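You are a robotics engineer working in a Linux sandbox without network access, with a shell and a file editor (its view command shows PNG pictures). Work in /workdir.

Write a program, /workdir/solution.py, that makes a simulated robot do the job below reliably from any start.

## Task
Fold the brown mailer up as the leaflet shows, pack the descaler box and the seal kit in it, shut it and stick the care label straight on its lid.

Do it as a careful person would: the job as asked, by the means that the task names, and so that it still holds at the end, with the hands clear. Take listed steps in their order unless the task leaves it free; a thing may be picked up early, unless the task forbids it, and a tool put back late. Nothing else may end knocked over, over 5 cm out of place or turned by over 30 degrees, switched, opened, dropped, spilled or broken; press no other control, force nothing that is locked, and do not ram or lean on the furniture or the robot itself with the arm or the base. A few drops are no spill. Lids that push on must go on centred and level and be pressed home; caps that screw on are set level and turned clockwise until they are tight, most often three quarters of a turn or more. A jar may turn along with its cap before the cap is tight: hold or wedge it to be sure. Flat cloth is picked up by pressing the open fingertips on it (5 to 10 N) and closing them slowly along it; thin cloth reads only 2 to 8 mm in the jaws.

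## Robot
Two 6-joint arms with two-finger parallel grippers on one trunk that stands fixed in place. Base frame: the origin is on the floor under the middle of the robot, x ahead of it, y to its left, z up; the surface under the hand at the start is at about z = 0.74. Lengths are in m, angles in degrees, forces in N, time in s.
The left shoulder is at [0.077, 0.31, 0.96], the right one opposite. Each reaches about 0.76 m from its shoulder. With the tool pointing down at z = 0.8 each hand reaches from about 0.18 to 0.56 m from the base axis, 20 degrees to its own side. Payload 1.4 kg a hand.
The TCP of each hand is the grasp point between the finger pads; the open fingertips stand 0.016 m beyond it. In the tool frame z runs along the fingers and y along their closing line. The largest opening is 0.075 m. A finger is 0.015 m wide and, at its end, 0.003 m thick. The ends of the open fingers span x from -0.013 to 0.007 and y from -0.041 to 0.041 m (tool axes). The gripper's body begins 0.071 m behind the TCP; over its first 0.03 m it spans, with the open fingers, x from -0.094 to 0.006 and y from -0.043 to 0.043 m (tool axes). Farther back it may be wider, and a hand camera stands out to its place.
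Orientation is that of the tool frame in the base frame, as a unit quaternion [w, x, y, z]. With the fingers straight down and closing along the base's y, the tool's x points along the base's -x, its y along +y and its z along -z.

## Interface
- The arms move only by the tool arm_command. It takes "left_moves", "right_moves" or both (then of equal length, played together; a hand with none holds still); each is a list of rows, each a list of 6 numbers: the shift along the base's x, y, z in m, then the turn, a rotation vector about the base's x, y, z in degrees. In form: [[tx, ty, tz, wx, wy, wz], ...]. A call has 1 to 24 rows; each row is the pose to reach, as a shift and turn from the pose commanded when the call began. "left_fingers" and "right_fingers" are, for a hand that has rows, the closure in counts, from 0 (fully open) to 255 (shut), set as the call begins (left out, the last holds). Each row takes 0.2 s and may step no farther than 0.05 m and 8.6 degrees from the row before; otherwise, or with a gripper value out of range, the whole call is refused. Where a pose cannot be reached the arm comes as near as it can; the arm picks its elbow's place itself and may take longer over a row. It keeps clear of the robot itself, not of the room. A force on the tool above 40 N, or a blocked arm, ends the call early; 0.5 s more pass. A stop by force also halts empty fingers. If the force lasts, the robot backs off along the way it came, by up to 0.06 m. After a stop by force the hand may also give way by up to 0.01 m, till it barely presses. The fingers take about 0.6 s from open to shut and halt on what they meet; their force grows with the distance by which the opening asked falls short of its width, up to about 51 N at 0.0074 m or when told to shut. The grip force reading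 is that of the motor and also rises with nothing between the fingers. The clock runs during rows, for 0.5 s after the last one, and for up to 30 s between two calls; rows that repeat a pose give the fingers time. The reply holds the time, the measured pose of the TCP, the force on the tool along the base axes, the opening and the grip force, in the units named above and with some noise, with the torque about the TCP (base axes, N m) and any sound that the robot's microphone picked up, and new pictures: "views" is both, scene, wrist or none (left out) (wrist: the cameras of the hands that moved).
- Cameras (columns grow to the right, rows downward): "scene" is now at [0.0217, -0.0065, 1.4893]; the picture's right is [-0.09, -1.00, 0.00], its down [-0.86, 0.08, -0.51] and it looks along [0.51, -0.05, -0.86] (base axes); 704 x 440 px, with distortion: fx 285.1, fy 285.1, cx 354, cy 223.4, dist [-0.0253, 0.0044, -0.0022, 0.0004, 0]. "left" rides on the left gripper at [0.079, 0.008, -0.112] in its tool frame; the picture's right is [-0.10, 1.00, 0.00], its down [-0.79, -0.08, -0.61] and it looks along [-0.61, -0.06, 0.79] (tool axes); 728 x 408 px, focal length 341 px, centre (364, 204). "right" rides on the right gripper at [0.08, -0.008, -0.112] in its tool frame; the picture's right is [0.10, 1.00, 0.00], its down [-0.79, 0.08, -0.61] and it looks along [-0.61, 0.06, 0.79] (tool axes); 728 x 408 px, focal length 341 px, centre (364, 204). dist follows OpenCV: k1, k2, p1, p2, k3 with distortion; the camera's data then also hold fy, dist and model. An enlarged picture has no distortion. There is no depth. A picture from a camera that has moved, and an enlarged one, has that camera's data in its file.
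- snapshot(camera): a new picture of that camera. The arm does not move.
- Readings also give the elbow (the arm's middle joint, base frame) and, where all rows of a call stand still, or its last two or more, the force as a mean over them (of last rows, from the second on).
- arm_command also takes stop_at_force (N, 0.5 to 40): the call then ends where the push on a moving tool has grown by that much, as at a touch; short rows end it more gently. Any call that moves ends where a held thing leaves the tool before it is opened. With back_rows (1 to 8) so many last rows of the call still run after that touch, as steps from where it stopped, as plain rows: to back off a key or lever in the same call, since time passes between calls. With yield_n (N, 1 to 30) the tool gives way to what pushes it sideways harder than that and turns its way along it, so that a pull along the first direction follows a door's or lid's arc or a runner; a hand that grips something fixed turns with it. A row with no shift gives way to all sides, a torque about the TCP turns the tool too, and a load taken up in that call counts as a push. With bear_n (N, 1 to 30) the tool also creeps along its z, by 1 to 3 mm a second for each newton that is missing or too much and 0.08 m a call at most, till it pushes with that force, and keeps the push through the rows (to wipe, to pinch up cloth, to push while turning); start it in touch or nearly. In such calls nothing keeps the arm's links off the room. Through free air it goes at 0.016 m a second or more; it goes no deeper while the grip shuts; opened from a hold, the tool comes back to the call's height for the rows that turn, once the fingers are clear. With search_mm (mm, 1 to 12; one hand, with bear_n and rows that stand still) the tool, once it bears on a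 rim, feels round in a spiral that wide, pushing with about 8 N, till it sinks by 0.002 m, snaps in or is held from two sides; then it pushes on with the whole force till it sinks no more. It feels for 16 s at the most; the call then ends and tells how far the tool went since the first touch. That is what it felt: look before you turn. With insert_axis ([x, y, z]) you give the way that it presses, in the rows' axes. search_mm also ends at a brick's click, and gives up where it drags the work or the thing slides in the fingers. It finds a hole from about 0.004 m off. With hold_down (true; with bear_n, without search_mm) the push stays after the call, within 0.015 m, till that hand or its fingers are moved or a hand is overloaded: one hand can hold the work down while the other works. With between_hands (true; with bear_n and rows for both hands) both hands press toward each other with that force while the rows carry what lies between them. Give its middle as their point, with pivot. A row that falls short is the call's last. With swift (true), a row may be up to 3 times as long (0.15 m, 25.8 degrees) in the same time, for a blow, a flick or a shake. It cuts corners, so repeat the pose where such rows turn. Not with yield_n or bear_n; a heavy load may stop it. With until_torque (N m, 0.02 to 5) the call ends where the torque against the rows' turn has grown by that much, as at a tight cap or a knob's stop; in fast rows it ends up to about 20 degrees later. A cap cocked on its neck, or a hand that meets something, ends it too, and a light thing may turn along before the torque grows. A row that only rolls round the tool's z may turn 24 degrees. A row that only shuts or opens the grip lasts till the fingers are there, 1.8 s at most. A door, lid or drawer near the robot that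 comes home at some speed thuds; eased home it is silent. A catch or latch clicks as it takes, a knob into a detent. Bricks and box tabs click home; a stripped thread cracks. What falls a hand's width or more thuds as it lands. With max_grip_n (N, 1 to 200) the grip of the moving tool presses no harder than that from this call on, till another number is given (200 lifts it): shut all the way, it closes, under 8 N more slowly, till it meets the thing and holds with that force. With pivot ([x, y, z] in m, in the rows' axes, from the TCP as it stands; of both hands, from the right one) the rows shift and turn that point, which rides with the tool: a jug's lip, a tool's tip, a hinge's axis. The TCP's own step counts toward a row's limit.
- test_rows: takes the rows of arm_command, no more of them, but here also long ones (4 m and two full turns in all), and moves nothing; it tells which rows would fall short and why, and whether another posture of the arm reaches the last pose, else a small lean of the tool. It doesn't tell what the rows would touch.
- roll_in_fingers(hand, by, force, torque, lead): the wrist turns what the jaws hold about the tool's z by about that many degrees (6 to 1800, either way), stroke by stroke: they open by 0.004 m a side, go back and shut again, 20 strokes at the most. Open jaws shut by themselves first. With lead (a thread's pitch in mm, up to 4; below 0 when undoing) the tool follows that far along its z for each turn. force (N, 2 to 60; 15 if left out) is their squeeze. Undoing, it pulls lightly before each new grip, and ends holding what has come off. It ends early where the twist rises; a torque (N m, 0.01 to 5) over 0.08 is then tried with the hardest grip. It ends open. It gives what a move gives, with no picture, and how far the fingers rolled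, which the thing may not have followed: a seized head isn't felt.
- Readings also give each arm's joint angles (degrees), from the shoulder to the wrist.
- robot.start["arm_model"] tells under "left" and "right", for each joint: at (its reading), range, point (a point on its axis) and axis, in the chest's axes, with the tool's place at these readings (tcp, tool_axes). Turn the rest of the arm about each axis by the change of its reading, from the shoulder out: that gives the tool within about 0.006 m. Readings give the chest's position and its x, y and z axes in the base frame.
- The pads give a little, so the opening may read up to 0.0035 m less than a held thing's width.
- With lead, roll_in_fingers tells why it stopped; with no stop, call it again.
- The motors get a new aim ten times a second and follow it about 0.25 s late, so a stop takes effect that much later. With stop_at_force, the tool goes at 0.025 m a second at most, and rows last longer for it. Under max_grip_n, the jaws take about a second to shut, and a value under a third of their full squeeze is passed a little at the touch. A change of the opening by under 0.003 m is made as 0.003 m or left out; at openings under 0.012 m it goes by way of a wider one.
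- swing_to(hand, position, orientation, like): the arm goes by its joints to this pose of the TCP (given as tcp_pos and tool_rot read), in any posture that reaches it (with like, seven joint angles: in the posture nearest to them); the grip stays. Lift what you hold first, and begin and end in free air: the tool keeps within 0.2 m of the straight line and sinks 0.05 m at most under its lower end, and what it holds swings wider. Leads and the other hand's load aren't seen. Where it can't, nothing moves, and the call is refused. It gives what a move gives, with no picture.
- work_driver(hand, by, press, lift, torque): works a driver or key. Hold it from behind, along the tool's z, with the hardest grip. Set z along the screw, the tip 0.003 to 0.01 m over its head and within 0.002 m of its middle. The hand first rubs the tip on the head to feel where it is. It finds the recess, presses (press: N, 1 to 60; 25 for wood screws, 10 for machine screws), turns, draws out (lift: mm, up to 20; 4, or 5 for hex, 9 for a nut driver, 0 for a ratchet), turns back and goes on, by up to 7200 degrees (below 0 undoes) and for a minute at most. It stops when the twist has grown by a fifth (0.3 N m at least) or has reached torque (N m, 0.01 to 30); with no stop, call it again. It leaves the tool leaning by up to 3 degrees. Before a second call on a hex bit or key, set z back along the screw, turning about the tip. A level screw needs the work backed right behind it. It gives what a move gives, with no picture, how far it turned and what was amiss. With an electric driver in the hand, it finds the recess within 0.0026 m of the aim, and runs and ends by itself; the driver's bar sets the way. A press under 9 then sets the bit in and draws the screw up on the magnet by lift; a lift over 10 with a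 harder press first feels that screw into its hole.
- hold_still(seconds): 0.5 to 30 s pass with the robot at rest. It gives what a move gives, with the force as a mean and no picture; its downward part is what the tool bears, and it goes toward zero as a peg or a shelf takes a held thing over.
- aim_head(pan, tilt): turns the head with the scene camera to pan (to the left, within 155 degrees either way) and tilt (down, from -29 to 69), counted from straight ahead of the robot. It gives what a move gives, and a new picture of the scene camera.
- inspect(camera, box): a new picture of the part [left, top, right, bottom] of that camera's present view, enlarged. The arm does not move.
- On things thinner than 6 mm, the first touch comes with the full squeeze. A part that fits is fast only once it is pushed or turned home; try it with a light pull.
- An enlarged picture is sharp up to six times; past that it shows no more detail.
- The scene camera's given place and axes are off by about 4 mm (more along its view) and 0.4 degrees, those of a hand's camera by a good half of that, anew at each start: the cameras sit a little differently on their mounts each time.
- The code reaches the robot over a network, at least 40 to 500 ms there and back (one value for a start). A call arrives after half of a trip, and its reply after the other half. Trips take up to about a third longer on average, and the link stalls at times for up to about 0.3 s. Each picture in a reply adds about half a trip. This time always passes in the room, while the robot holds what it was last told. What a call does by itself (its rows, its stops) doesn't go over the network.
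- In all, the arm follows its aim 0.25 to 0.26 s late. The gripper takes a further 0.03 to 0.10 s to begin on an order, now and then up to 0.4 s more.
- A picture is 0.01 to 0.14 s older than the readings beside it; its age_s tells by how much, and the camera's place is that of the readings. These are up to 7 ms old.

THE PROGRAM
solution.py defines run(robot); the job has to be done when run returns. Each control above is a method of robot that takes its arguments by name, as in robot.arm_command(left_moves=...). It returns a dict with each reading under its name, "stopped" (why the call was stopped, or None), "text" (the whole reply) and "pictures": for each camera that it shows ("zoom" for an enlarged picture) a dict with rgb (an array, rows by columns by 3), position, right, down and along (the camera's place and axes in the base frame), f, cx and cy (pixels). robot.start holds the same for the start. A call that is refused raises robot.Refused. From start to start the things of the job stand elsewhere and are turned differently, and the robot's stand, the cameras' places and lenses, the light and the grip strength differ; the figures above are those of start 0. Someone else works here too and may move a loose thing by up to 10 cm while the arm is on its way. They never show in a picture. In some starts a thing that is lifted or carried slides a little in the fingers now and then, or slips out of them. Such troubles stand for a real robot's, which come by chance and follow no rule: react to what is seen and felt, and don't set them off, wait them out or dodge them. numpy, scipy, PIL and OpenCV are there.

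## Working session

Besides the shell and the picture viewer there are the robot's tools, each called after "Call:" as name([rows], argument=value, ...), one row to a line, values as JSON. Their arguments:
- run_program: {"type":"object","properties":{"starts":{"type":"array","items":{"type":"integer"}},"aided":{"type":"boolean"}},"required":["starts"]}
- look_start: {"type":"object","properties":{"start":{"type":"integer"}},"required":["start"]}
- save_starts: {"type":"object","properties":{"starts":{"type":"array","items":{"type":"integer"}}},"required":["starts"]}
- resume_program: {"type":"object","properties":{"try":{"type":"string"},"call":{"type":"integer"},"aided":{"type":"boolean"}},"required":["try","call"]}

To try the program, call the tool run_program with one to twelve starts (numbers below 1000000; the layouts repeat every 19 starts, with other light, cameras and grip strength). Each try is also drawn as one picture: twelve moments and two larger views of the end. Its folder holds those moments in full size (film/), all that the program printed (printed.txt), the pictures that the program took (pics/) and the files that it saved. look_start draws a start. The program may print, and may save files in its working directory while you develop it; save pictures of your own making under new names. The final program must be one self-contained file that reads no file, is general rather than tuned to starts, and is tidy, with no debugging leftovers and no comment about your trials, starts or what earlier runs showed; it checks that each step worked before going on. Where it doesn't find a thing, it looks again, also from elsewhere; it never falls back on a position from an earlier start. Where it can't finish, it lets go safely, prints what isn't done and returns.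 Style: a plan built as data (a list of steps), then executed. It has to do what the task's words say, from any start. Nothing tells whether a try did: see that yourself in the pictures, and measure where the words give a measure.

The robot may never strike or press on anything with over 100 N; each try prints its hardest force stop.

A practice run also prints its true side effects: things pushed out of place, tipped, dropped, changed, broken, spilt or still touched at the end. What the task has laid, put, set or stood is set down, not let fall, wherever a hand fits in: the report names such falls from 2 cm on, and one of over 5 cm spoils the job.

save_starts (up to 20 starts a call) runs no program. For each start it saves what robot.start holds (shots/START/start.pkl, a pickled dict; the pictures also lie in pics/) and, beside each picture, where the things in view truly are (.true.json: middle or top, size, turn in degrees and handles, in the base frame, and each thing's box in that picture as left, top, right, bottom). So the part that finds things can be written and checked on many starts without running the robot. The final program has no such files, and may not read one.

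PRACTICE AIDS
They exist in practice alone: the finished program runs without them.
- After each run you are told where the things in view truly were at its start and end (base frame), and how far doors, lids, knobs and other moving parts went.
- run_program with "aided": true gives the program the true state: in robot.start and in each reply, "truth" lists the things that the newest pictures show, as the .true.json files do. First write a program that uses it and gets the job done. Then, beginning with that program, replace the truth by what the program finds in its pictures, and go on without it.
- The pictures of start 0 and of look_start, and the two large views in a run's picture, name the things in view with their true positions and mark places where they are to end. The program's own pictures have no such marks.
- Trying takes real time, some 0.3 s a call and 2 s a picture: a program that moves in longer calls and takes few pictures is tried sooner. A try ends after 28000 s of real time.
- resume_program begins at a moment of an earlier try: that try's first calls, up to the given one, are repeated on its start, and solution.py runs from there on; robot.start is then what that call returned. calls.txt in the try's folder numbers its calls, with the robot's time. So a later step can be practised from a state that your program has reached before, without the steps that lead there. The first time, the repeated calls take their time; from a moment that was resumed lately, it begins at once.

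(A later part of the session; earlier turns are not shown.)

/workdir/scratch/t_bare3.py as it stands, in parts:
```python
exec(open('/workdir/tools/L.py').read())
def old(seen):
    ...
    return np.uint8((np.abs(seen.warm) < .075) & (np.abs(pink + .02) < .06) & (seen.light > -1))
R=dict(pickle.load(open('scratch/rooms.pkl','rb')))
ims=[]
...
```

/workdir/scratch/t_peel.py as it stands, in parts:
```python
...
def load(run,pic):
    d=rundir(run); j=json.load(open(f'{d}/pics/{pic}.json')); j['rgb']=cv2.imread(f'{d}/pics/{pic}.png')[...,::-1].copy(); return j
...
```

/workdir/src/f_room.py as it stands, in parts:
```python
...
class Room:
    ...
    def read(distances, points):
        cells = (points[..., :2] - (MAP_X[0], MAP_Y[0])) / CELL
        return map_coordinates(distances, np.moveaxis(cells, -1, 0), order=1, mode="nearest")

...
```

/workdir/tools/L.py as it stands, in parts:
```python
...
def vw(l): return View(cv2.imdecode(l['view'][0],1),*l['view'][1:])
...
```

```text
truly, parts that move: brown mailer lid turns from 90 (shut) to 0 (open) degrees: -0 at the start, -8.5 to 91.5 on the way, 91.5 at the end; brown mailer tuck flap turns from 90 (shut) to 0 (open) degrees: -0 at the start, -4 to 114.2 on the way, 88.1 at the end; brown mailer left lid wing turns from 90 (shut) to 0 (open) degrees: 0 at the start, -4.2 to 171.9 on the way, 98.2 at the end; brown mailer back wall turns from 90 (shut) to 0 (open) degrees: -0 at the start, -0.1 to 146.9 on the way, 91.1 at the end; brown mailer left back ear turns from 90 (shut) to 0 (open) degrees: 0 at the start, -12.5 to 166.8 on the way, 90 at the end; brown mailer right lid wing turns from 90 (shut) to 0 (open) degrees: 0 at the start, -37.4 to 172 on the way, 98.2 at the end; brown mailer right back ear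 turns from 90 (shut) to 0 (open) degrees: 0 at the start, -12.5 to 167.9 on the way, 90 at the end; brown mailer left outer wall turns from 90 (shut) to 0 (open) degrees: -0 at the start, -0.5 to 90.7 on the way, 89.6 at the end
The mailer is folded, packed, shut and labelled.

start 618: the program ran to its end; ended at 1344 s after 543 calls; force stops 0; side effects: none; picture: runs/132_start618/film.png
truly, at the start (base frame, m): brown mailer middle [0.319, -0.005, 0.741], turned -75.0 degrees; descaler box middle [0.353, 0.281, 0.757], turned -157.0 degrees; brown mailer inside top [0.323, -0.004, 0.742], turned -75.0 degrees; seal kit middle [0.389, 0.205, 0.757], turned -152.0 degrees; care label middle [0.416, -0.363, 0.815], turned -79.0 degrees; care set board middle [0.371, 0.243, 0.744], turned -154.0 degrees; brown mailer left back ear middle [0.364, 0.109, 0.741], turned to 0.0 degrees (shut 90.0, open 0.0); brown mailer left inner wall middle [0.274, 0.161, 0.741], turned to -0.0 degrees (shut 90.0, open 0.0); brown mailer left wall top middle [0.282, 0.132, 0.741], turned to -0.0 degrees (shut 90.0, open 0.0); brown mailer left lid wing middle [0.439, 0.125, 0.741], turned to 0.0 degrees (shut 90.0, open 0.0); brown mailer left outer wall middle [0.29, 0.101, 0.741], turned to -0.0 degrees (shut 90.0, open 0.0); brown mailer right front ear middle [0.274, -0.119, 0.741], turned to -0.0 degrees (shut 90.0, open 0.0); brown mailer front wall middle [0.247, -0.024, 0.741], turned to 0.0 degrees (shut 90.0, open 0.0); brown mailer right outer wall middle [0.348, -0.111, 0.741], turned to -0.0 degrees (shut 90.0, open 0.0); brown mailer right wall top middle [0.356, -0.141, 0.741], turned to -0.0 degrees (shut 90.0, open 0.0); brown mailer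 back wall middle [0.392, 0.015, 0.741], turned to -0.0 degrees (shut 90.0, open 0.0)
truly, at the end (base frame, m): brown mailer middle [0.412, -0.025, 0.741], turned -76.0 degrees; seal kit middle [0.408, 0.003, 0.751], turned -165.0 degrees; care label middle [0.421, -0.043, 0.798], turned -76.0 degrees; trim ring middle [0.481, 0.49, 0.758], turned -90.0 degrees; trim ring middle [0.481, 0.42, 0.758], turned -90.0 degrees; care set board middle [0.36, 0.271, 0.744], turned -155.0 degrees; label feeder middle [0.475, -0.352, 0.777], turned -79.0 degrees; panel dial rack middle [0.521, 0.455, 0.749], turned -90.0 degrees; panel dial middle [0.529, 0.49, 0.756], turned -90.0 degrees; panel dial middle [0.529, 0.42, 0.756], turned -90.0 degrees; display bezel middle [0.569, 0.455, 0.753], turned -90.0 degrees; fascia middle [0.641, 0.55, 0.76], turned -90.0 degrees; brown mailer right front ear middle [0.405, -0.108, 0.768], turned to 89.8 degrees (shut 90.0, open 0.0); brown mailer right wall top middle [0.431, -0.101, 0.799], turned to 91.6 degrees (shut 90.0, open 0.0); brown mailer right outer wall middle [0.432, -0.104, 0.77], turned to 89.6 degrees (shut 90.0, open 0.0); brown mailer right inner wall middle [0.43, -0.099, 0.771], turned to 87.7 degrees (shut 90.0, open 0.0)
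truly, parts that move: brown mailer left back ear turns from 90 (shut) to 0 (open) degrees: 0 at the start, -14.6 to 170.1 on the way, 90 at the end; brown mailer left inner wall turns from 90 (shut) to 0 (open) degrees: -0 at the start, -0 to 107.2 on the way, 84.5 at the end; brown mailer left wall top turns from 90 (shut) to 0 (open) degrees: -0 at the start, -0 to 99.6 on the way, 94.8 at the end; brown mailer left lid wing turns from 90 (shut) to 0 (open) degrees: 0 at the start, -4.9 to 171.8 on the way, 97.7 at the end; brown mailer left outer wall turns from 90 (shut) to 0 (open) degrees: -0 at the start, -0.6 to 90.7 on the way, 89.6 at the end; brown mailer right front ear turns from 90 (shut) to 0 (open) degrees: -0 at the start, -28.8 to 171.9 on the way, 89.8 at the end; brown mailer front wall turns from 90 (shut) to 0 (open) degrees: 0 at the start, 0 to 153.7 on the way, 89.3 at the end; brown mailer right outer wall turns from 90 (shut) to 0 (open) degrees: -0 at the start, -0.6 to 90.5 on the way, 89.6 at the end
The mailer is folded, packed, shut and labelled.

start 619: the program ran to its end; ended at 1373 s after 516 calls; force stops 0; side effects: none; picture: runs/132_start619/film.png
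truly, at the start (base frame, m): brown mailer middle [0.279, 0.106, 0.741], turned -106.0 degrees; descaler box middle [0.337, 0.342, 0.758], turned -89.0 degrees; brown mailer inside top [0.283, 0.105, 0.742], turned -106.0 degrees; seal kit middle [0.421, 0.347, 0.758], turned -84.0 degrees; care label middle [0.308, -0.315, 0.815], turned -71.0 degrees; brown mailer right outer wall middle [0.249, 0.001, 0.741], turned to -0.0 degrees (shut 90.0, open 0.0); brown mailer left wall top middle [0.318, 0.242, 0.741], turned to -0.1 degrees (shut 90.0, open 0.0); brown mailer right wall top middle [0.241, -0.03, 0.741], turned to -0.0 degrees (shut 90.0, open 0.0); brown mailer left inner wall middle [0.326, 0.272, 0.741], turned to -0.0 degrees (shut 90.0, open 0.0); brown mailer right back ear middle [0.323, -0.008, 0.741], turned to -0.0 degrees (shut 90.0, open 0.0); brown mailer left outer wall middle [0.309, 0.212, 0.741], turned to 0.0 degrees (shut 90.0, open 0.0); brown mailer right inner wall middle [0.232, -0.059, 0.741], turned to -0.0 degrees (shut 90.0, open 0.0); brown mailer left front ear middle [0.236, 0.221, 0.741], turned to -0.0 degrees (shut 90.0, open 0.0); brown mailer right front ear middle [0.182, 0.032, 0.741], turned to 0.0 degrees (shut 90.0, open 0.0); brown mailer left back ear middle [0.376, 0.181, 0.741], turned to 0.0 degrees (shut 90.0, open 0.0); care set board middle [0.379, 0.344, 0.745], turned -87.0 degrees
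truly, at the end (base frame, m): brown mailer middle [0.418, 0.072, 0.741], turned -74.0 degrees; seal kit middle [0.414, 0.098, 0.751], turned -163.0 degrees; care label middle [0.427, 0.053, 0.799], turned -76.0 degrees; care set board middle [0.376, 0.373, 0.744], turned -87.0 degrees; label feeder middle [0.365, -0.296, 0.777], turned -71.0 degrees; trim ring middle [0.481, 0.52, 0.758], turned -90.0 degrees; trim ring middle [0.481, 0.59, 0.758], turned -90.0 degrees; panel dial middle [0.529, 0.52, 0.756], turned -90.0 degrees; panel dial rack middle [0.521, 0.555, 0.749], turned -90.0 degrees; panel dial middle [0.529, 0.59, 0.756], turned -90.0 degrees; display bezel middle [0.569, 0.555, 0.753], turned -90.0 degrees; brown mailer left wall top middle [0.395, 0.147, 0.799], turned to 94.8 degrees (shut 90.0, open 0.0); brown mailer left outer wall middle [0.395, 0.149, 0.77], turned to 89.6 degrees (shut 90.0, open 0.0); brown mailer left front ear middle [0.37, 0.139, 0.768], turned to 89.9 degrees (shut 90.0, open 0.0); brown mailer left inner wall middle [0.396, 0.144, 0.77], turned to 84.4 degrees (shut 90.0, open 0.0); brown mailer left lid wing middle [0.399, 0.138, 0.776], turned to 98.9 degrees (shut 90.0, open 0.0)
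truly, parts that move: brown mailer right outer wall turns from 90 (shut) to 0 (open) degrees: -0 at the start, -0.3 to 90.5 on the way, 89.6 at the end; brown mailer left wall top turns from 90 (shut) to 0 (open) degrees: -0.1 at the start, -0.1 to 97.2 on the way, 94.8 at the end; brown mailer right wall top turns from 90 (shut) to 0 (open) degrees: -0 at the start, -0 to 102.7 on the way, 91.9 at the end; brown mailer left inner wall turns from 90 (shut) to 0 (open) degrees: -0 at the start, -0 to 110 on the way, 84.4 at the end; brown mailer right back ear turns from 90 (shut) to 0 (open) degrees: -0 at the start, -11.7 to 166.4 on the way, 90 at the end; brown mailer left outer wall turns from 90 (shut) to 0 (open) degrees: 0 at the start, -0.3 to 90.7 on the way, 89.6 at the end; brown mailer right inner wall turns from 90 (shut) to 0 (open) degrees: -0 at the start, -0 to 109.9 on the way, 87.4 at the end; brown mailer left front ear turns from 90 (shut) to 0 (open) degrees: -0 at the start, -24.1 to 172 on the way, 89.9 at the end
The mailer is folded, packed, shut and labelled.

start 620: the program ran to its end; ended at 1236 s after 508 calls; force stops 0; side effects: none; picture: runs/132_start620/film.png
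truly, at the start (base frame, m): brown mailer middle [0.467, -0.096, 0.741], turned -123.0 degrees; descaler box middle [0.576, 0.266, 0.757], turned -173.0 degrees; brown mailer inside top [0.47, -0.098, 0.742], turned -123.0 degrees; seal kit middle [0.589, 0.183, 0.757], turned -168.0 degrees; care label middle [0.466, -0.467, 0.815], turned -83.0 degrees; brown mailer right front ear middle [0.352, -0.139, 0.741], turned to -0.0 degrees (shut 90.0, open 0.0); brown mailer right outer wall middle [0.407, -0.188, 0.741], turned to -0.0 degrees (shut 90.0, open 0.0); brown mailer right wall top middle [0.39, -0.215, 0.741], turned to -0.0 degrees (shut 90.0, open 0.0); brown mailer right inner wall middle [0.374, -0.24, 0.741], turned to -0.0 degrees (shut 90.0, open 0.0); brown mailer front wall middle [0.404, -0.055, 0.741], turned to 0.0 degrees (shut 90.0, open 0.0); brown mailer left front ear middle [0.458, 0.026, 0.741], turned to -0.0 degrees (shut 90.0, open 0.0); brown mailer right back ear middle [0.475, -0.218, 0.741], turned to 0.0 degrees (shut 90.0, open 0.0); brown mailer back wall middle [0.53, -0.136, 0.741], turned to -0.0 degrees (shut 90.0, open 0.0); brown mailer left outer wall middle [0.526, -0.003, 0.741], turned to -0.0 degrees (shut 90.0, open 0.0); brown mailer left wall top middle [0.543, 0.023, 0.741], turned to -0.0 degrees (shut 90.0, open 0.0); brown mailer left inner wall middle [0.56, 0.049, 0.741], turned to -0.0 degrees (shut 90.0, open 0.0)
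truly, at the end (base frame, m): brown mailer middle [0.43, -0.039, 0.741], turned -78.0 degrees; seal kit middle [0.428, -0.01, 0.751], turned -168.0 degrees; care label middle [0.438, -0.062, 0.798], turned -79.0 degrees; label feeder middle [0.525, -0.46, 0.777], turned -83.0 degrees; trim ring middle [0.631, 0.44, 0.758], turned -90.0 degrees; brown mailer right front ear middle [0.421, -0.121, 0.768], turned to 89.9 degrees (shut 90.0, open 0.0); trim ring middle [0.631, 0.37, 0.758], turned -90.0 degrees; brown mailer right wall top middle [0.447, -0.116, 0.799], turned to 94.9 degrees (shut 90.0, open 0.0); brown mailer right outer wall middle [0.447, -0.118, 0.77], turned to 89.6 degrees (shut 90.0, open 0.0); brown mailer right inner wall middle [0.446, -0.113, 0.77], turned to 84.4 degrees (shut 90.0, open 0.0); brown mailer right lid wing middle [0.445, -0.107, 0.776], turned to 97.8 degrees (shut 90.0, open 0.0); care set board middle [0.582, 0.224, 0.744], turned -171.0 degrees; panel dial middle [0.679, 0.44, 0.756], turned -90.0 degrees; panel dial rack middle [0.671, 0.405, 0.749], turned -90.0 degrees
truly, parts that move: brown mailer right front ear turns from 90 (shut) to 0 (open) degrees: -0 at the start, -31.4 to 172 on the way, 89.9 at the end; brown mailer right outer wall turns from 90 (shut) to 0 (open) degrees: -0 at the start, -0.5 to 90.5 on the way, 89.6 at the end; brown mailer right wall top turns from 90 (shut) to 0 (open) degrees: -0 at the start, -0 to 103.4 on the way, 94.9 at the end; brown mailer right inner wall turns from 90 (shut) to 0 (open) degrees: -0 at the start, -0 to 110.2 on the way, 84.4 at the end; brown mailer front wall turns from 90 (shut) to 0 (open) degrees: 0 at the start, -0.1 to 154.3 on the way, 89.3 at the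 end; brown mailer left front ear turns from 90 (shut) to 0 (open) degrees: -0 at the start, -31.5 to 170.5 on the way, 89.9 at the end; brown mailer right back ear turns from 90 (shut) to 0 (open) degrees: 0 at the start, -17.2 to 166.4 on the way, 90 at the end; brown mailer back wall turns from 90 (shut) to 0 (open) degrees: -0 at the start, -0 to 148.6 on the way, 91.1 at the end
The mailer is folded, packed, shut and labelled.

start 621: the program ran to its end; ended at 1351 s after 537 calls; force stops 0; side effects: none; picture: runs/132_start621/film.png
truly, at the start (base frame, m): brown mailer middle [0.328, -0.147, 0.741], turned -115.0 degrees; descaler box middle [0.488, 0.153, 0.757], turned 42.0 degrees; brown mailer inside top [0.331, -0.149, 0.742], turned -115.0 degrees; seal kit middle [0.429, 0.213, 0.757], turned 47.0 degrees; care label middle [0.475, -0.423, 0.815], turned -80.0 degrees; brown mailer right outer wall middle [0.281, -0.247, 0.741], turned to -0.0 degrees (shut 90.0, open 0.0); brown mailer right back ear middle [0.352, -0.267, 0.741], turned to 0.0 degrees (shut 90.0, open 0.0); brown mailer right wall top middle [0.267, -0.275, 0.741], turned to -0.0 degrees (shut 90.0, open 0.0); brown mailer right inner wall middle [0.254, -0.303, 0.741], turned to -0.0 degrees (shut 90.0, open 0.0); brown mailer back wall middle [0.396, -0.179, 0.741], turned to -0.0 degrees (shut 90.0, open 0.0); brown mailer right front ear middle [0.22, -0.205, 0.741], turned to -0.0 degrees (shut 90.0, open 0.0); brown mailer left front ear middle [0.303, -0.027, 0.741], turned to -0.0 degrees (shut 90.0, open 0.0); brown mailer right lid wing middle [0.423, -0.296, 0.741], turned to 0.0 degrees (shut 90.0, open 0.0); brown mailer front wall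 middle [0.26, -0.115, 0.741], turned to 0.0 degrees (shut 90.0, open 0.0); brown mailer lid middle [0.462, -0.211, 0.741], turned to -0.0 degrees (shut 90.0, open 0.0); brown mailer left inner wall middle [0.401, 0.008, 0.741], turned to -0.0 degrees (shut 90.0, open 0.0)
truly, at the end (base frame, m): brown mailer middle [0.391, -0.062, 0.741], turned -76.0 degrees; seal kit middle [0.387, -0.035, 0.751], turned 13.0 degrees; care label middle [0.4, -0.083, 0.798], turned -78.0 degrees; label feeder middle [0.534, -0.413, 0.777], turned -80.0 degrees; trim ring middle [0.531, 0.39, 0.758], turned -90.0 degrees; trim ring middle [0.531, 0.32, 0.758], turned -90.0 degrees; panel dial middle [0.579, 0.39, 0.756], turned -90.0 degrees; panel dial rack middle [0.571, 0.355, 0.749], turned -90.0 degrees; brown mailer right front ear middle [0.384, -0.145, 0.768], turned to 89.9 degrees (shut 90.0, open 0.0); brown mailer right wall top middle [0.41, -0.139, 0.799], turned to 94.9 degrees (shut 90.0, open 0.0); panel dial middle [0.579, 0.32, 0.756], turned -90.0 degrees; brown mailer right outer wall middle [0.41, -0.141, 0.77], turned to 89.6 degrees (shut 90.0, open 0.0); brown mailer right inner wall middle [0.409, -0.136, 0.77], turned to 84.4 degrees (shut 90.0, open 0.0); brown mailer right lid wing middle [0.408, -0.13, 0.776], turned to 98.0 degrees (shut 90.0, open 0.0); care set board middle [0.458, 0.183, 0.744], turned 45.0 degrees; display bezel middle [0.619, 0.355, 0.753], turned -90.0 degrees
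truly, parts that move: brown mailer right outer wall turns from 90 (shut) to 0 (open) degrees: -0 at the start, -0.2 to 90.5 on the way, 89.6 at the end; brown mailer right back ear turns from 90 (shut) to 0 (open) degrees: 0 at the start, -27.9 to 167.6 on the way, 90 at the end; brown mailer right wall top turns from 90 (shut) to 0 (open) degrees: -0 at the start, -0 to 102.5 on the way, 94.9 at the end; brown mailer right inner wall turns from 90 (shut) to 0 (open) degrees: -0 at the start, -0 to 108.5 on the way, 84.4 at the end; brown mailer back wall turns from 90 (shut) to 0 (open) degrees: -0 at the start, -0 to 153.2 on the way, 91.1 at the end; brown mailer right front ear turns from 90 (shut) to 0 (open) degrees: -0 at the start, -36 to 171.8 on the way, 89.9 at the end; brown mailer left front ear turns from 90 (shut) to 0 (open) degrees: -0 at the start, -36 to 167.3 on the way, 89.8 at the end; brown mailer right lid wing turns from 90 (shut) to 0 (open) degrees: 0 at the start, -37.4 to 172 on the way, 98 at the end
The mailer is folded, packed, shut and labelled.

start 638: the program ran to its end; ended at 1675 s after 609 calls; force stops 0; side effects: none; picture: runs/132_start638/film.png
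truly, at the start (base frame, m): brown mailer middle [0.279, 0.106, 0.741], turned -106.0 degrees; descaler box middle [0.337, 0.342, 0.758], turned -89.0 degrees; brown mailer inside top [0.283, 0.105, 0.742], turned -106.0 degrees; seal kit middle [0.421, 0.347, 0.758], turned -84.0 degrees; care label middle [0.308, -0.315, 0.815], turned -71.0 degrees; brown mailer right outer wall middle [0.249, 0.001, 0.741], turned to -0.0 degrees (shut 90.0, open 0.0); brown mailer right wall top middle [0.241, -0.03, 0.741], turned to -0.0 degrees (shut 90.0, open 0.0); brown mailer right back ear middle [0.323, -0.008, 0.741], turned to -0.0 degrees (shut 90.0, open 0.0); brown mailer right inner wall middle [0.232, -0.059, 0.741], turned to -0.0 degrees (shut 90.0, open 0.0); brown mailer left inner wall middle [0.326, 0.272, 0.741], turned to -0.0 degrees (shut 90.0, open 0.0); brown mailer left wall top middle [0.318, 0.242, 0.741], turned to -0.1 degrees (shut 90.0, open 0.0); brown mailer left outer wall middle [0.309, 0.212, 0.741], turned to 0.0 degrees (shut 90.0, open 0.0); brown mailer left front ear middle [0.236, 0.221, 0.741], turned to -0.0 degrees (shut 90.0, open 0.0); brown mailer right front ear middle [0.182, 0.032, 0.741], turned to 0.0 degrees (shut 90.0, open 0.0); brown mailer right lid wing middle [0.397, -0.025, 0.741], turned to -0.0 degrees (shut 90.0, open 0.0); care set board middle [0.379, 0.344, 0.745], turned -87.0 degrees
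truly, at the end (base frame, m): brown mailer middle [0.423, 0.071, 0.741], turned -74.0 degrees; seal kit middle [0.418, 0.097, 0.751], turned -165.0 degrees; care label middle [0.433, 0.048, 0.798], turned -75.0 degrees; care set board middle [0.381, 0.363, 0.744], turned -85.0 degrees; label feeder middle [0.365, -0.296, 0.777], turned -71.0 degrees; trim ring middle [0.481, 0.52, 0.758], turned -90.0 degrees; trim ring middle [0.481, 0.59, 0.758], turned -90.0 degrees; panel dial middle [0.529, 0.52, 0.756], turned -90.0 degrees; panel dial rack middle [0.521, 0.555, 0.749], turned -90.0 degrees; panel dial middle [0.529, 0.59, 0.756], turned -90.0 degrees; display bezel middle [0.569, 0.555, 0.753], turned -90.0 degrees; brown mailer left wall top middle [0.402, 0.147, 0.799], turned to 94.9 degrees (shut 90.0, open 0.0); brown mailer left outer wall middle [0.401, 0.149, 0.77], turned to 89.6 degrees (shut 90.0, open 0.0); brown mailer left front ear middle [0.376, 0.14, 0.768], turned to 89.8 degrees (shut 90.0, open 0.0); brown mailer left inner wall middle [0.402, 0.144, 0.77], turned to 84.3 degrees (shut 90.0, open 0.0); brown mailer left lid wing middle [0.405, 0.138, 0.776], turned to 98.7 degrees (shut 90.0, open 0.0)
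truly, parts that move: brown mailer right outer wall turns from 90 (shut) to 0 (open) degrees: -0 at the start, -0.1 to 90.5 on the way, 89.5 at the end; brown mailer right wall top turns from 90 (shut) to 0 (open) degrees: -0 at the start, -2.1 to 102.9 on the way, 89.7 at the end; brown mailer right back ear turns from 90 (shut) to 0 (open) degrees: -0 at the start, -11.5 to 167.9 on the way, 89.4 at the end; brown mailer right inner wall turns from 90 (shut) to 0 (open) degrees: -0 at the start, -0.7 to 111.5 on the way, 89.6 at the end; brown mailer left inner wall turns from 90 (shut) to 0 (open) degrees: -0 at the start, -0 to 109.9 on the way, 84.3 at the end; brown mailer left wall top turns from 90 (shut) to 0 (open) degrees: -0.1 at the start, -0.1 to 99.1 on the way, 94.9 at the end; brown mailer left outer wall turns from 90 (shut) to 0 (open) degrees: 0 at the start, -0.3 to 90.6 on the way, 89.6 at the end; brown mailer left front ear turns from 90 (shut) to 0 (open) degrees: -0 at the start, -23.9 to 169 on the way, 89.8 at the end
Trying again to pry up the right side flap, as the right inner wall does not stay where it was folded.
The mailer is folded, packed, shut and labelled.

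start 657: the program ran to its end; ended at 1347 s after 521 calls; force stops 0; side effects: none; picture: runs/132_start657/film.png
truly, at the start (base frame, m): brown mailer middle [0.279, 0.106, 0.741], turned -106.0 degrees; descaler box middle [0.337, 0.342, 0.758], turned -89.0 degrees; brown mailer inside top [0.283, 0.105, 0.742], turned -106.0 degrees; seal kit middle [0.421, 0.347, 0.758], turned -84.0 degrees; care label middle [0.308, -0.315, 0.815], turned -71.0 degrees; brown mailer right outer wall middle [0.249, 0.001, 0.741], turned to -0.0 degrees (shut 90.0, open 0.0); brown mailer right wall top middle [0.241, -0.03, 0.741], turned to -0.0 degrees (shut 90.0, open 0.0); brown mailer right back ear middle [0.323, -0.008, 0.741], turned to -0.0 degrees (shut 90.0, open 0.0); brown mailer left inner wall middle [0.326, 0.272, 0.741], turned to -0.0 degrees (shut 90.0, open 0.0); brown mailer left wall top middle [0.318, 0.242, 0.741], turned to -0.1 degrees (shut 90.0, open 0.0); brown mailer right inner wall middle [0.232, -0.059, 0.741], turned to -0.0 degrees (shut 90.0, open 0.0); brown mailer left outer wall middle [0.309, 0.212, 0.741], turned to 0.0 degrees (shut 90.0, open 0.0); brown mailer left front ear middle [0.236, 0.221, 0.741], turned to -0.0 degrees (shut 90.0, open 0.0); brown mailer right front ear middle [0.182, 0.032, 0.741], turned to 0.0 degrees (shut 90.0, open 0.0); care set board middle [0.379, 0.344, 0.745], turned -87.0 degrees; brown mailer right lid wing middle [0.397, -0.025, 0.741], turned to -0.0 degrees (shut 90.0, open 0.0)
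truly, at the end (base frame, m): brown mailer middle [0.415, 0.036, 0.741], turned -80.0 degrees; seal kit middle [0.409, 0.062, 0.751], turned 10.0 degrees; care label middle [0.421, 0.013, 0.798], turned -81.0 degrees; label feeder middle [0.365, -0.296, 0.777], turned -71.0 degrees; care set board middle [0.388, 0.342, 0.744], turned -74.0 degrees; trim ring middle [0.481, 0.52, 0.758], turned -90.0 degrees; trim ring middle [0.481, 0.59, 0.758], turned -90.0 degrees; panel dial middle [0.529, 0.52, 0.756], turned -90.0 degrees; panel dial rack middle [0.521, 0.555, 0.749], turned -90.0 degrees; panel dial middle [0.529, 0.59, 0.756], turned -90.0 degrees; display bezel middle [0.569, 0.555, 0.753], turned -90.0 degrees; brown mailer left wall top middle [0.401, 0.113, 0.799], turned to 94.1 degrees (shut 90.0, open 0.0); brown mailer left front ear middle [0.375, 0.108, 0.768], turned to 89.9 degrees (shut 90.0, open 0.0); brown mailer left outer wall middle [0.4, 0.115, 0.77], turned to 89.6 degrees (shut 90.0, open 0.0); brown mailer left inner wall middle [0.401, 0.11, 0.77], turned to 85.2 degrees (shut 90.0, open 0.0); brown mailer left lid wing middle [0.403, 0.104, 0.776], turned to 98.4 degrees (shut 90.0, open 0.0)
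truly, parts that move: brown mailer right outer wall turns from 90 (shut) to 0 (open) degrees: -0 at the start, -0.5 to 90.5 on the way, 89.6 at the end; brown mailer right wall top turns from 90 (shut) to 0 (open) degrees: -0 at the start, -0 to 102.6 on the way, 94.5 at the end; brown mailer right back ear turns from 90 (shut) to 0 (open) degrees: -0 at the start, -26.2 to 165.4 on the way, 90 at the end; brown mailer left inner wall turns from 90 (shut) to 0 (open) degrees: -0 at the start, -0 to 109.5 on the way, 85.2 at the end; brown mailer left wall top turns from 90 (shut) to 0 (open) degrees: -0.1 at the start, -0.1 to 95.4 on the way, 94.1 at the end; brown mailer right inner wall turns from 90 (shut) to 0 (open) degrees: -0 at the start, -0 to 109.3 on the way, 84.8 at the end; brown mailer left outer wall turns from 90 (shut) to 0 (open) degrees: 0 at the start, -0.5 to 90.5 on the way, 89.6 at the end; brown mailer left front ear turns from 90 (shut) to 0 (open) degrees: -0 at the start, -25.4 to 171 on the way, 89.9 at the end
The mailer is folded, packed, shut and labelled.
```

```bash
cd /workdir; cp solution.py scratch/solution_final_132.py; cp -r src scratch/src_bak_132; ls runs/132_start612 runs/132_start612/film; ls runs/132_start612/pics | tail -4; cat > scratch/t_end.py <<'P'
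import sys,glob,cv2,numpy as np
ims=[]
for d in sorted(glob.glob(f'/workdir/runs/{sys.argv[1]}_start*')):
    f=sorted(glob.glob(d+'/pics/*zoom*.png'))[-1]; im=cv2.imread(f); h,w=im.shape[:2]; s=min(390/w,300/h); im=cv2.resize(im,None,fx=s,fy=s,interpolation=cv2.INTER_AREA)
    c=np.zeros((300,390,3),np.uint8); c[:im.shape[0],:im.shape[1]]=im[:300,:390]; cv2.putText(c,d.split('start')[1],(4,18),0,.6,(0,0,255),2); ims.append(c)
while len(ims)%4: ims.append(ims[0]*0)
cv2.imwrite('/workdir/scratch/v1.png',np.vstack([np.hstack(ims[i:i+4]) for i in range(0,len(ims),4)]))
P
python3 scratch/t_end.py 132
```

```text
runs/132_start612:
calls.txt
film
film.png
pics
printed.txt
solution.py

runs/132_start612/film:
00_0s.png
01_33s.png
02_85s.png
03_127s.png
04_185s.png
05_294s.png
06_413s.png
07_648s.png
08_761s.png
09_889s.png
10_1097s.png
11_1263s.png
538_zoom.json
538_zoom.png
539_zoom.json
539_zoom.png
```

View /workdir/scratch/v1.png

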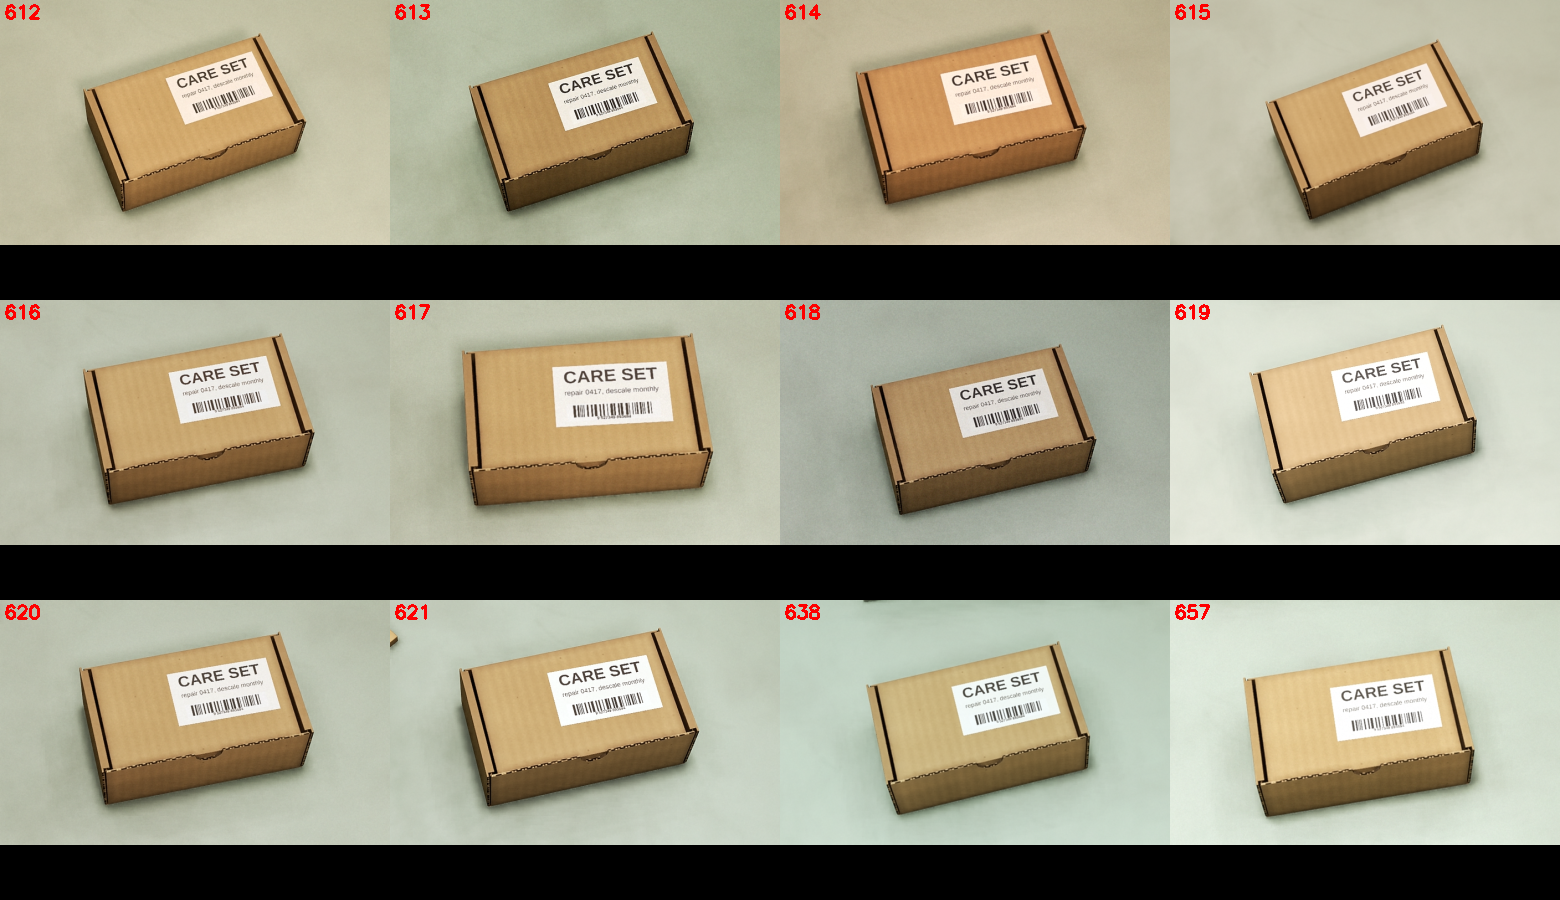

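View /workdir/runs/132_start638/film.png

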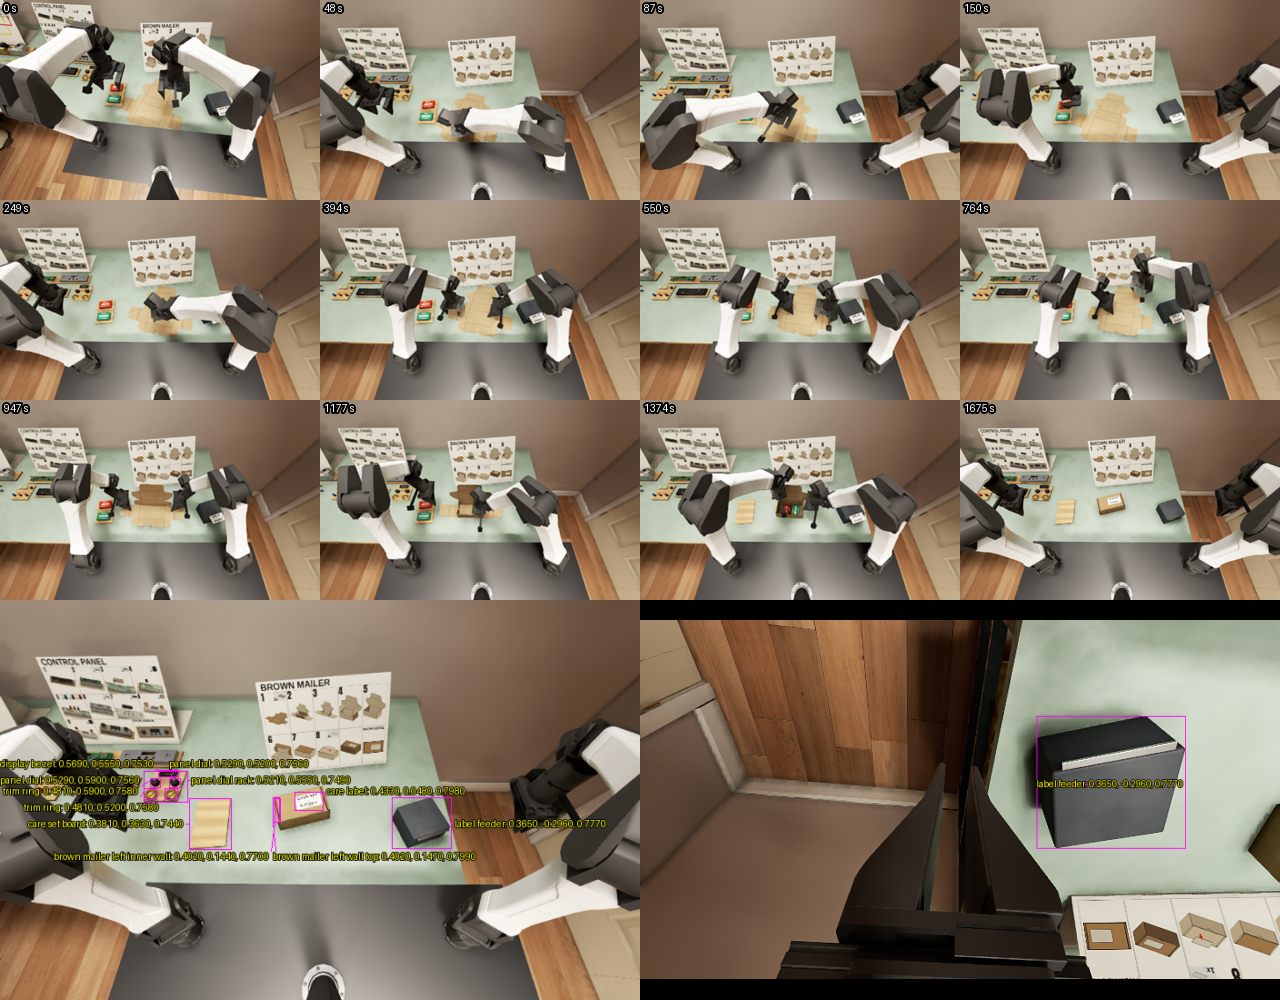

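```bash
cd /workdir; cat runs/132_start638/printed.txt | head; sed -n 1,5p runs/132_start638/calls.txt | cut -c1-250
```

```text
Trying again to pry up the right side flap, as the right inner wall does not stay where it was folded.
The mailer is folded, packed, shut and labelled.
1 5.2 s arm_command
2 8.5 s arm_command
3 10.0 s aim_head
4 10.7 s inspect
5 15.0 s inspect
```

```bash
cd /workdir; cat > scratch/t_leaf.py <<'P'
import sys,glob,cv2,numpy as np,json,pickle
exec(open('/workdir/tools/L.py').read())
R=sorted(pickle.load(open('scratch/rooms.pkl','rb')),key=lambda o:(o[0]%19,o[0]))
seen=set(); ims=[]
for s,r in R:
    if s%19 in seen: continue
    seen.add(s%19); v=vw(r); im=v.rgb[...,::-1]
    c=cv2.resize(im[0:170,300:520],None,fx=1.45,fy=1.45,interpolation=cv2.INTER_CUBIC); cv2.putText(c,str(s%19),(4,240),0,.6,(0,0,255),2); ims.append(c)
while len(ims)%5: ims.append(ims[0]*0)
cv2.imwrite('/workdir/scratch/v1.png',np.vstack([np.hstack(ims[i:i+5]) for i in range(0,len(ims),5)]))
P
python3 scratch/t_leaf.py
```

```text
(no output)
```

View /workdir/scratch/v1.png

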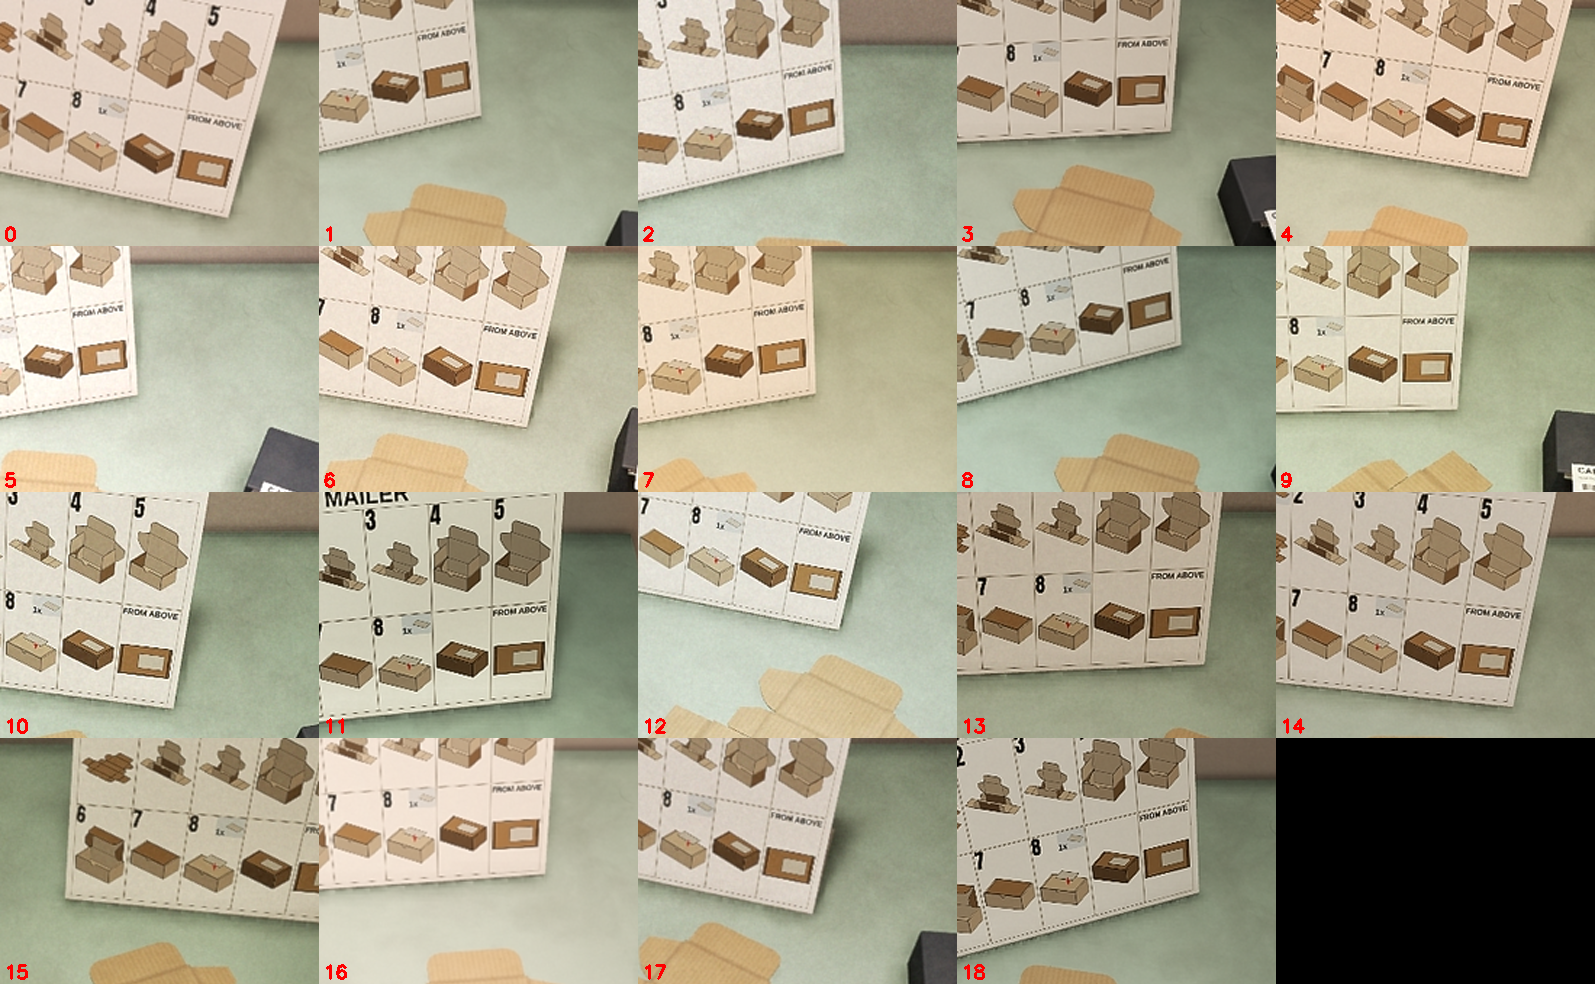

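```bash
cd /workdir; for s in 638 657; do ls runs/132_start$s/pics | grep zoom.png | tr '\n' ' ' | sed 's/_zoom.png//g' | cut -c1-700; echo; done; python3 -c "
import json;print({k:v for k,v in json.load(open('/workdir/runs/132_start638/pics/'+sorted(__import__('os').listdir('/workdir/runs/132_start638/pics'))[40].replace('png','json'))).items()})"; grep -n inspect runs/132_start638/calls.txt | awk '{printf "%s ", $2}' | cut -c1-900
```

```text
005 006 007 011 012 035 059 060 061 080 081 082 084 094 104 108 109 140 167 174 189 192 196 211 225 240 247 254 268 282 298 312 326 329 336 347 350 353 360 370 373 383 392 397 409 420 427 430 433 444 451 456 459 463 481 484 487 506 509 511 526 527 529 543 544 545 546 549 559 561 564 570 572 575 585 591 601 613 616 617 618 629 659 660 661 662 669 670 

005 006 007 011 012 035 059 060 061 080 081 082 084 094 105 108 109 141 169 175 190 193 198 212 228 242 246 253 264 267 270 278 288 291 300 306 318 329 336 339 343 353 361 366 369 372 391 394 397 416 419 421 435 436 438 451 452 453 454 457 467 473 475 478 480 484 493 499 510 521 524 525 526 538 568 569 570 571 578 579 

{'position': [0.0213, 0.0001, 1.4885], 'right': [0.0015, -1.0, 0.0], 'down': [-0.8659, -0.0013, -0.5002], 'along': [0.5002, 0.0008, -0.8659], 'f': 446.6, 'cx': 352.2, 'cy': 213.2, 'age_s': 0.05}
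10.7 15.0 15.8 19.3 23.2 67.6 114.5 115.3 116.2 154.2 158.2 159.1 159.8 187.7 207.4 215.4 219.2 296.3 366.1 382.0 421.9 428.6 437.1 477.0 517.5 557.7 575.1 596.7 636.8 677.0 725.7 767.1 808.4 815.6 826.0 851.2 858.7 865.7 893.5 919.7 931.5 951.4 971.3 985.4 1025.2 1059.6 1082.2 1088.7 1095.7 1129.2 1151.7 1163.4 1169.8 1177.0 1213.1 1219.4 1226.6 1262.2 1269.4 1273.2 1309.8 1310.7 1314.2 1349.8 1350.6 1351.3 1351.9 1357.3 1382.4 1387.2 1393.2 1411.1 1416.0 1421.7 1446.8 1465.2 1493.1 1524.6 1532.9 1534.0 1534.7 1568.7 1633.9 1635.0 1635.7 1636.7 1668.4 1669.5 
```

```bash
cd /workdir; cat > scratch/t_m.py <<'P'
import sys,glob,cv2,numpy as np
ims=[]
for a in sys.argv[1:]:
    run,ns=a.split(':'); n,s=run.split('.')
    for k in ns.split(','):
        f=glob.glob(f'/workdir/runs/{n}_start{s}/pics/{int(k):03d}_*.png')[0]; im=cv2.imread(f); h,w=im.shape[:2]; sc=min(520/w,330/h); im=cv2.resize(im,None,fx=sc,fy=sc,interpolation=cv2.INTER_AREA)
        c=np.zeros((330,520,3),np.uint8); c[:im.shape[0],:im.shape[1]]=im[:330,:520]; cv2.putText(c,f'{s}:{k}',(4,18),0,.6,(0,0,255),2); ims.append(c)
while len(ims)%3: ims.append(ims[0]*0)
cv2.imwrite('/workdir/scratch/v1.png',np.vstack([np.hstack(ims[i:i+3]) for i in range(0,len(ims),3)]))
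P
python3 scratch/t_m.py 132.638:108,192,211,240,254,298 132.657:61,80,108
```

```text
(no output)
```

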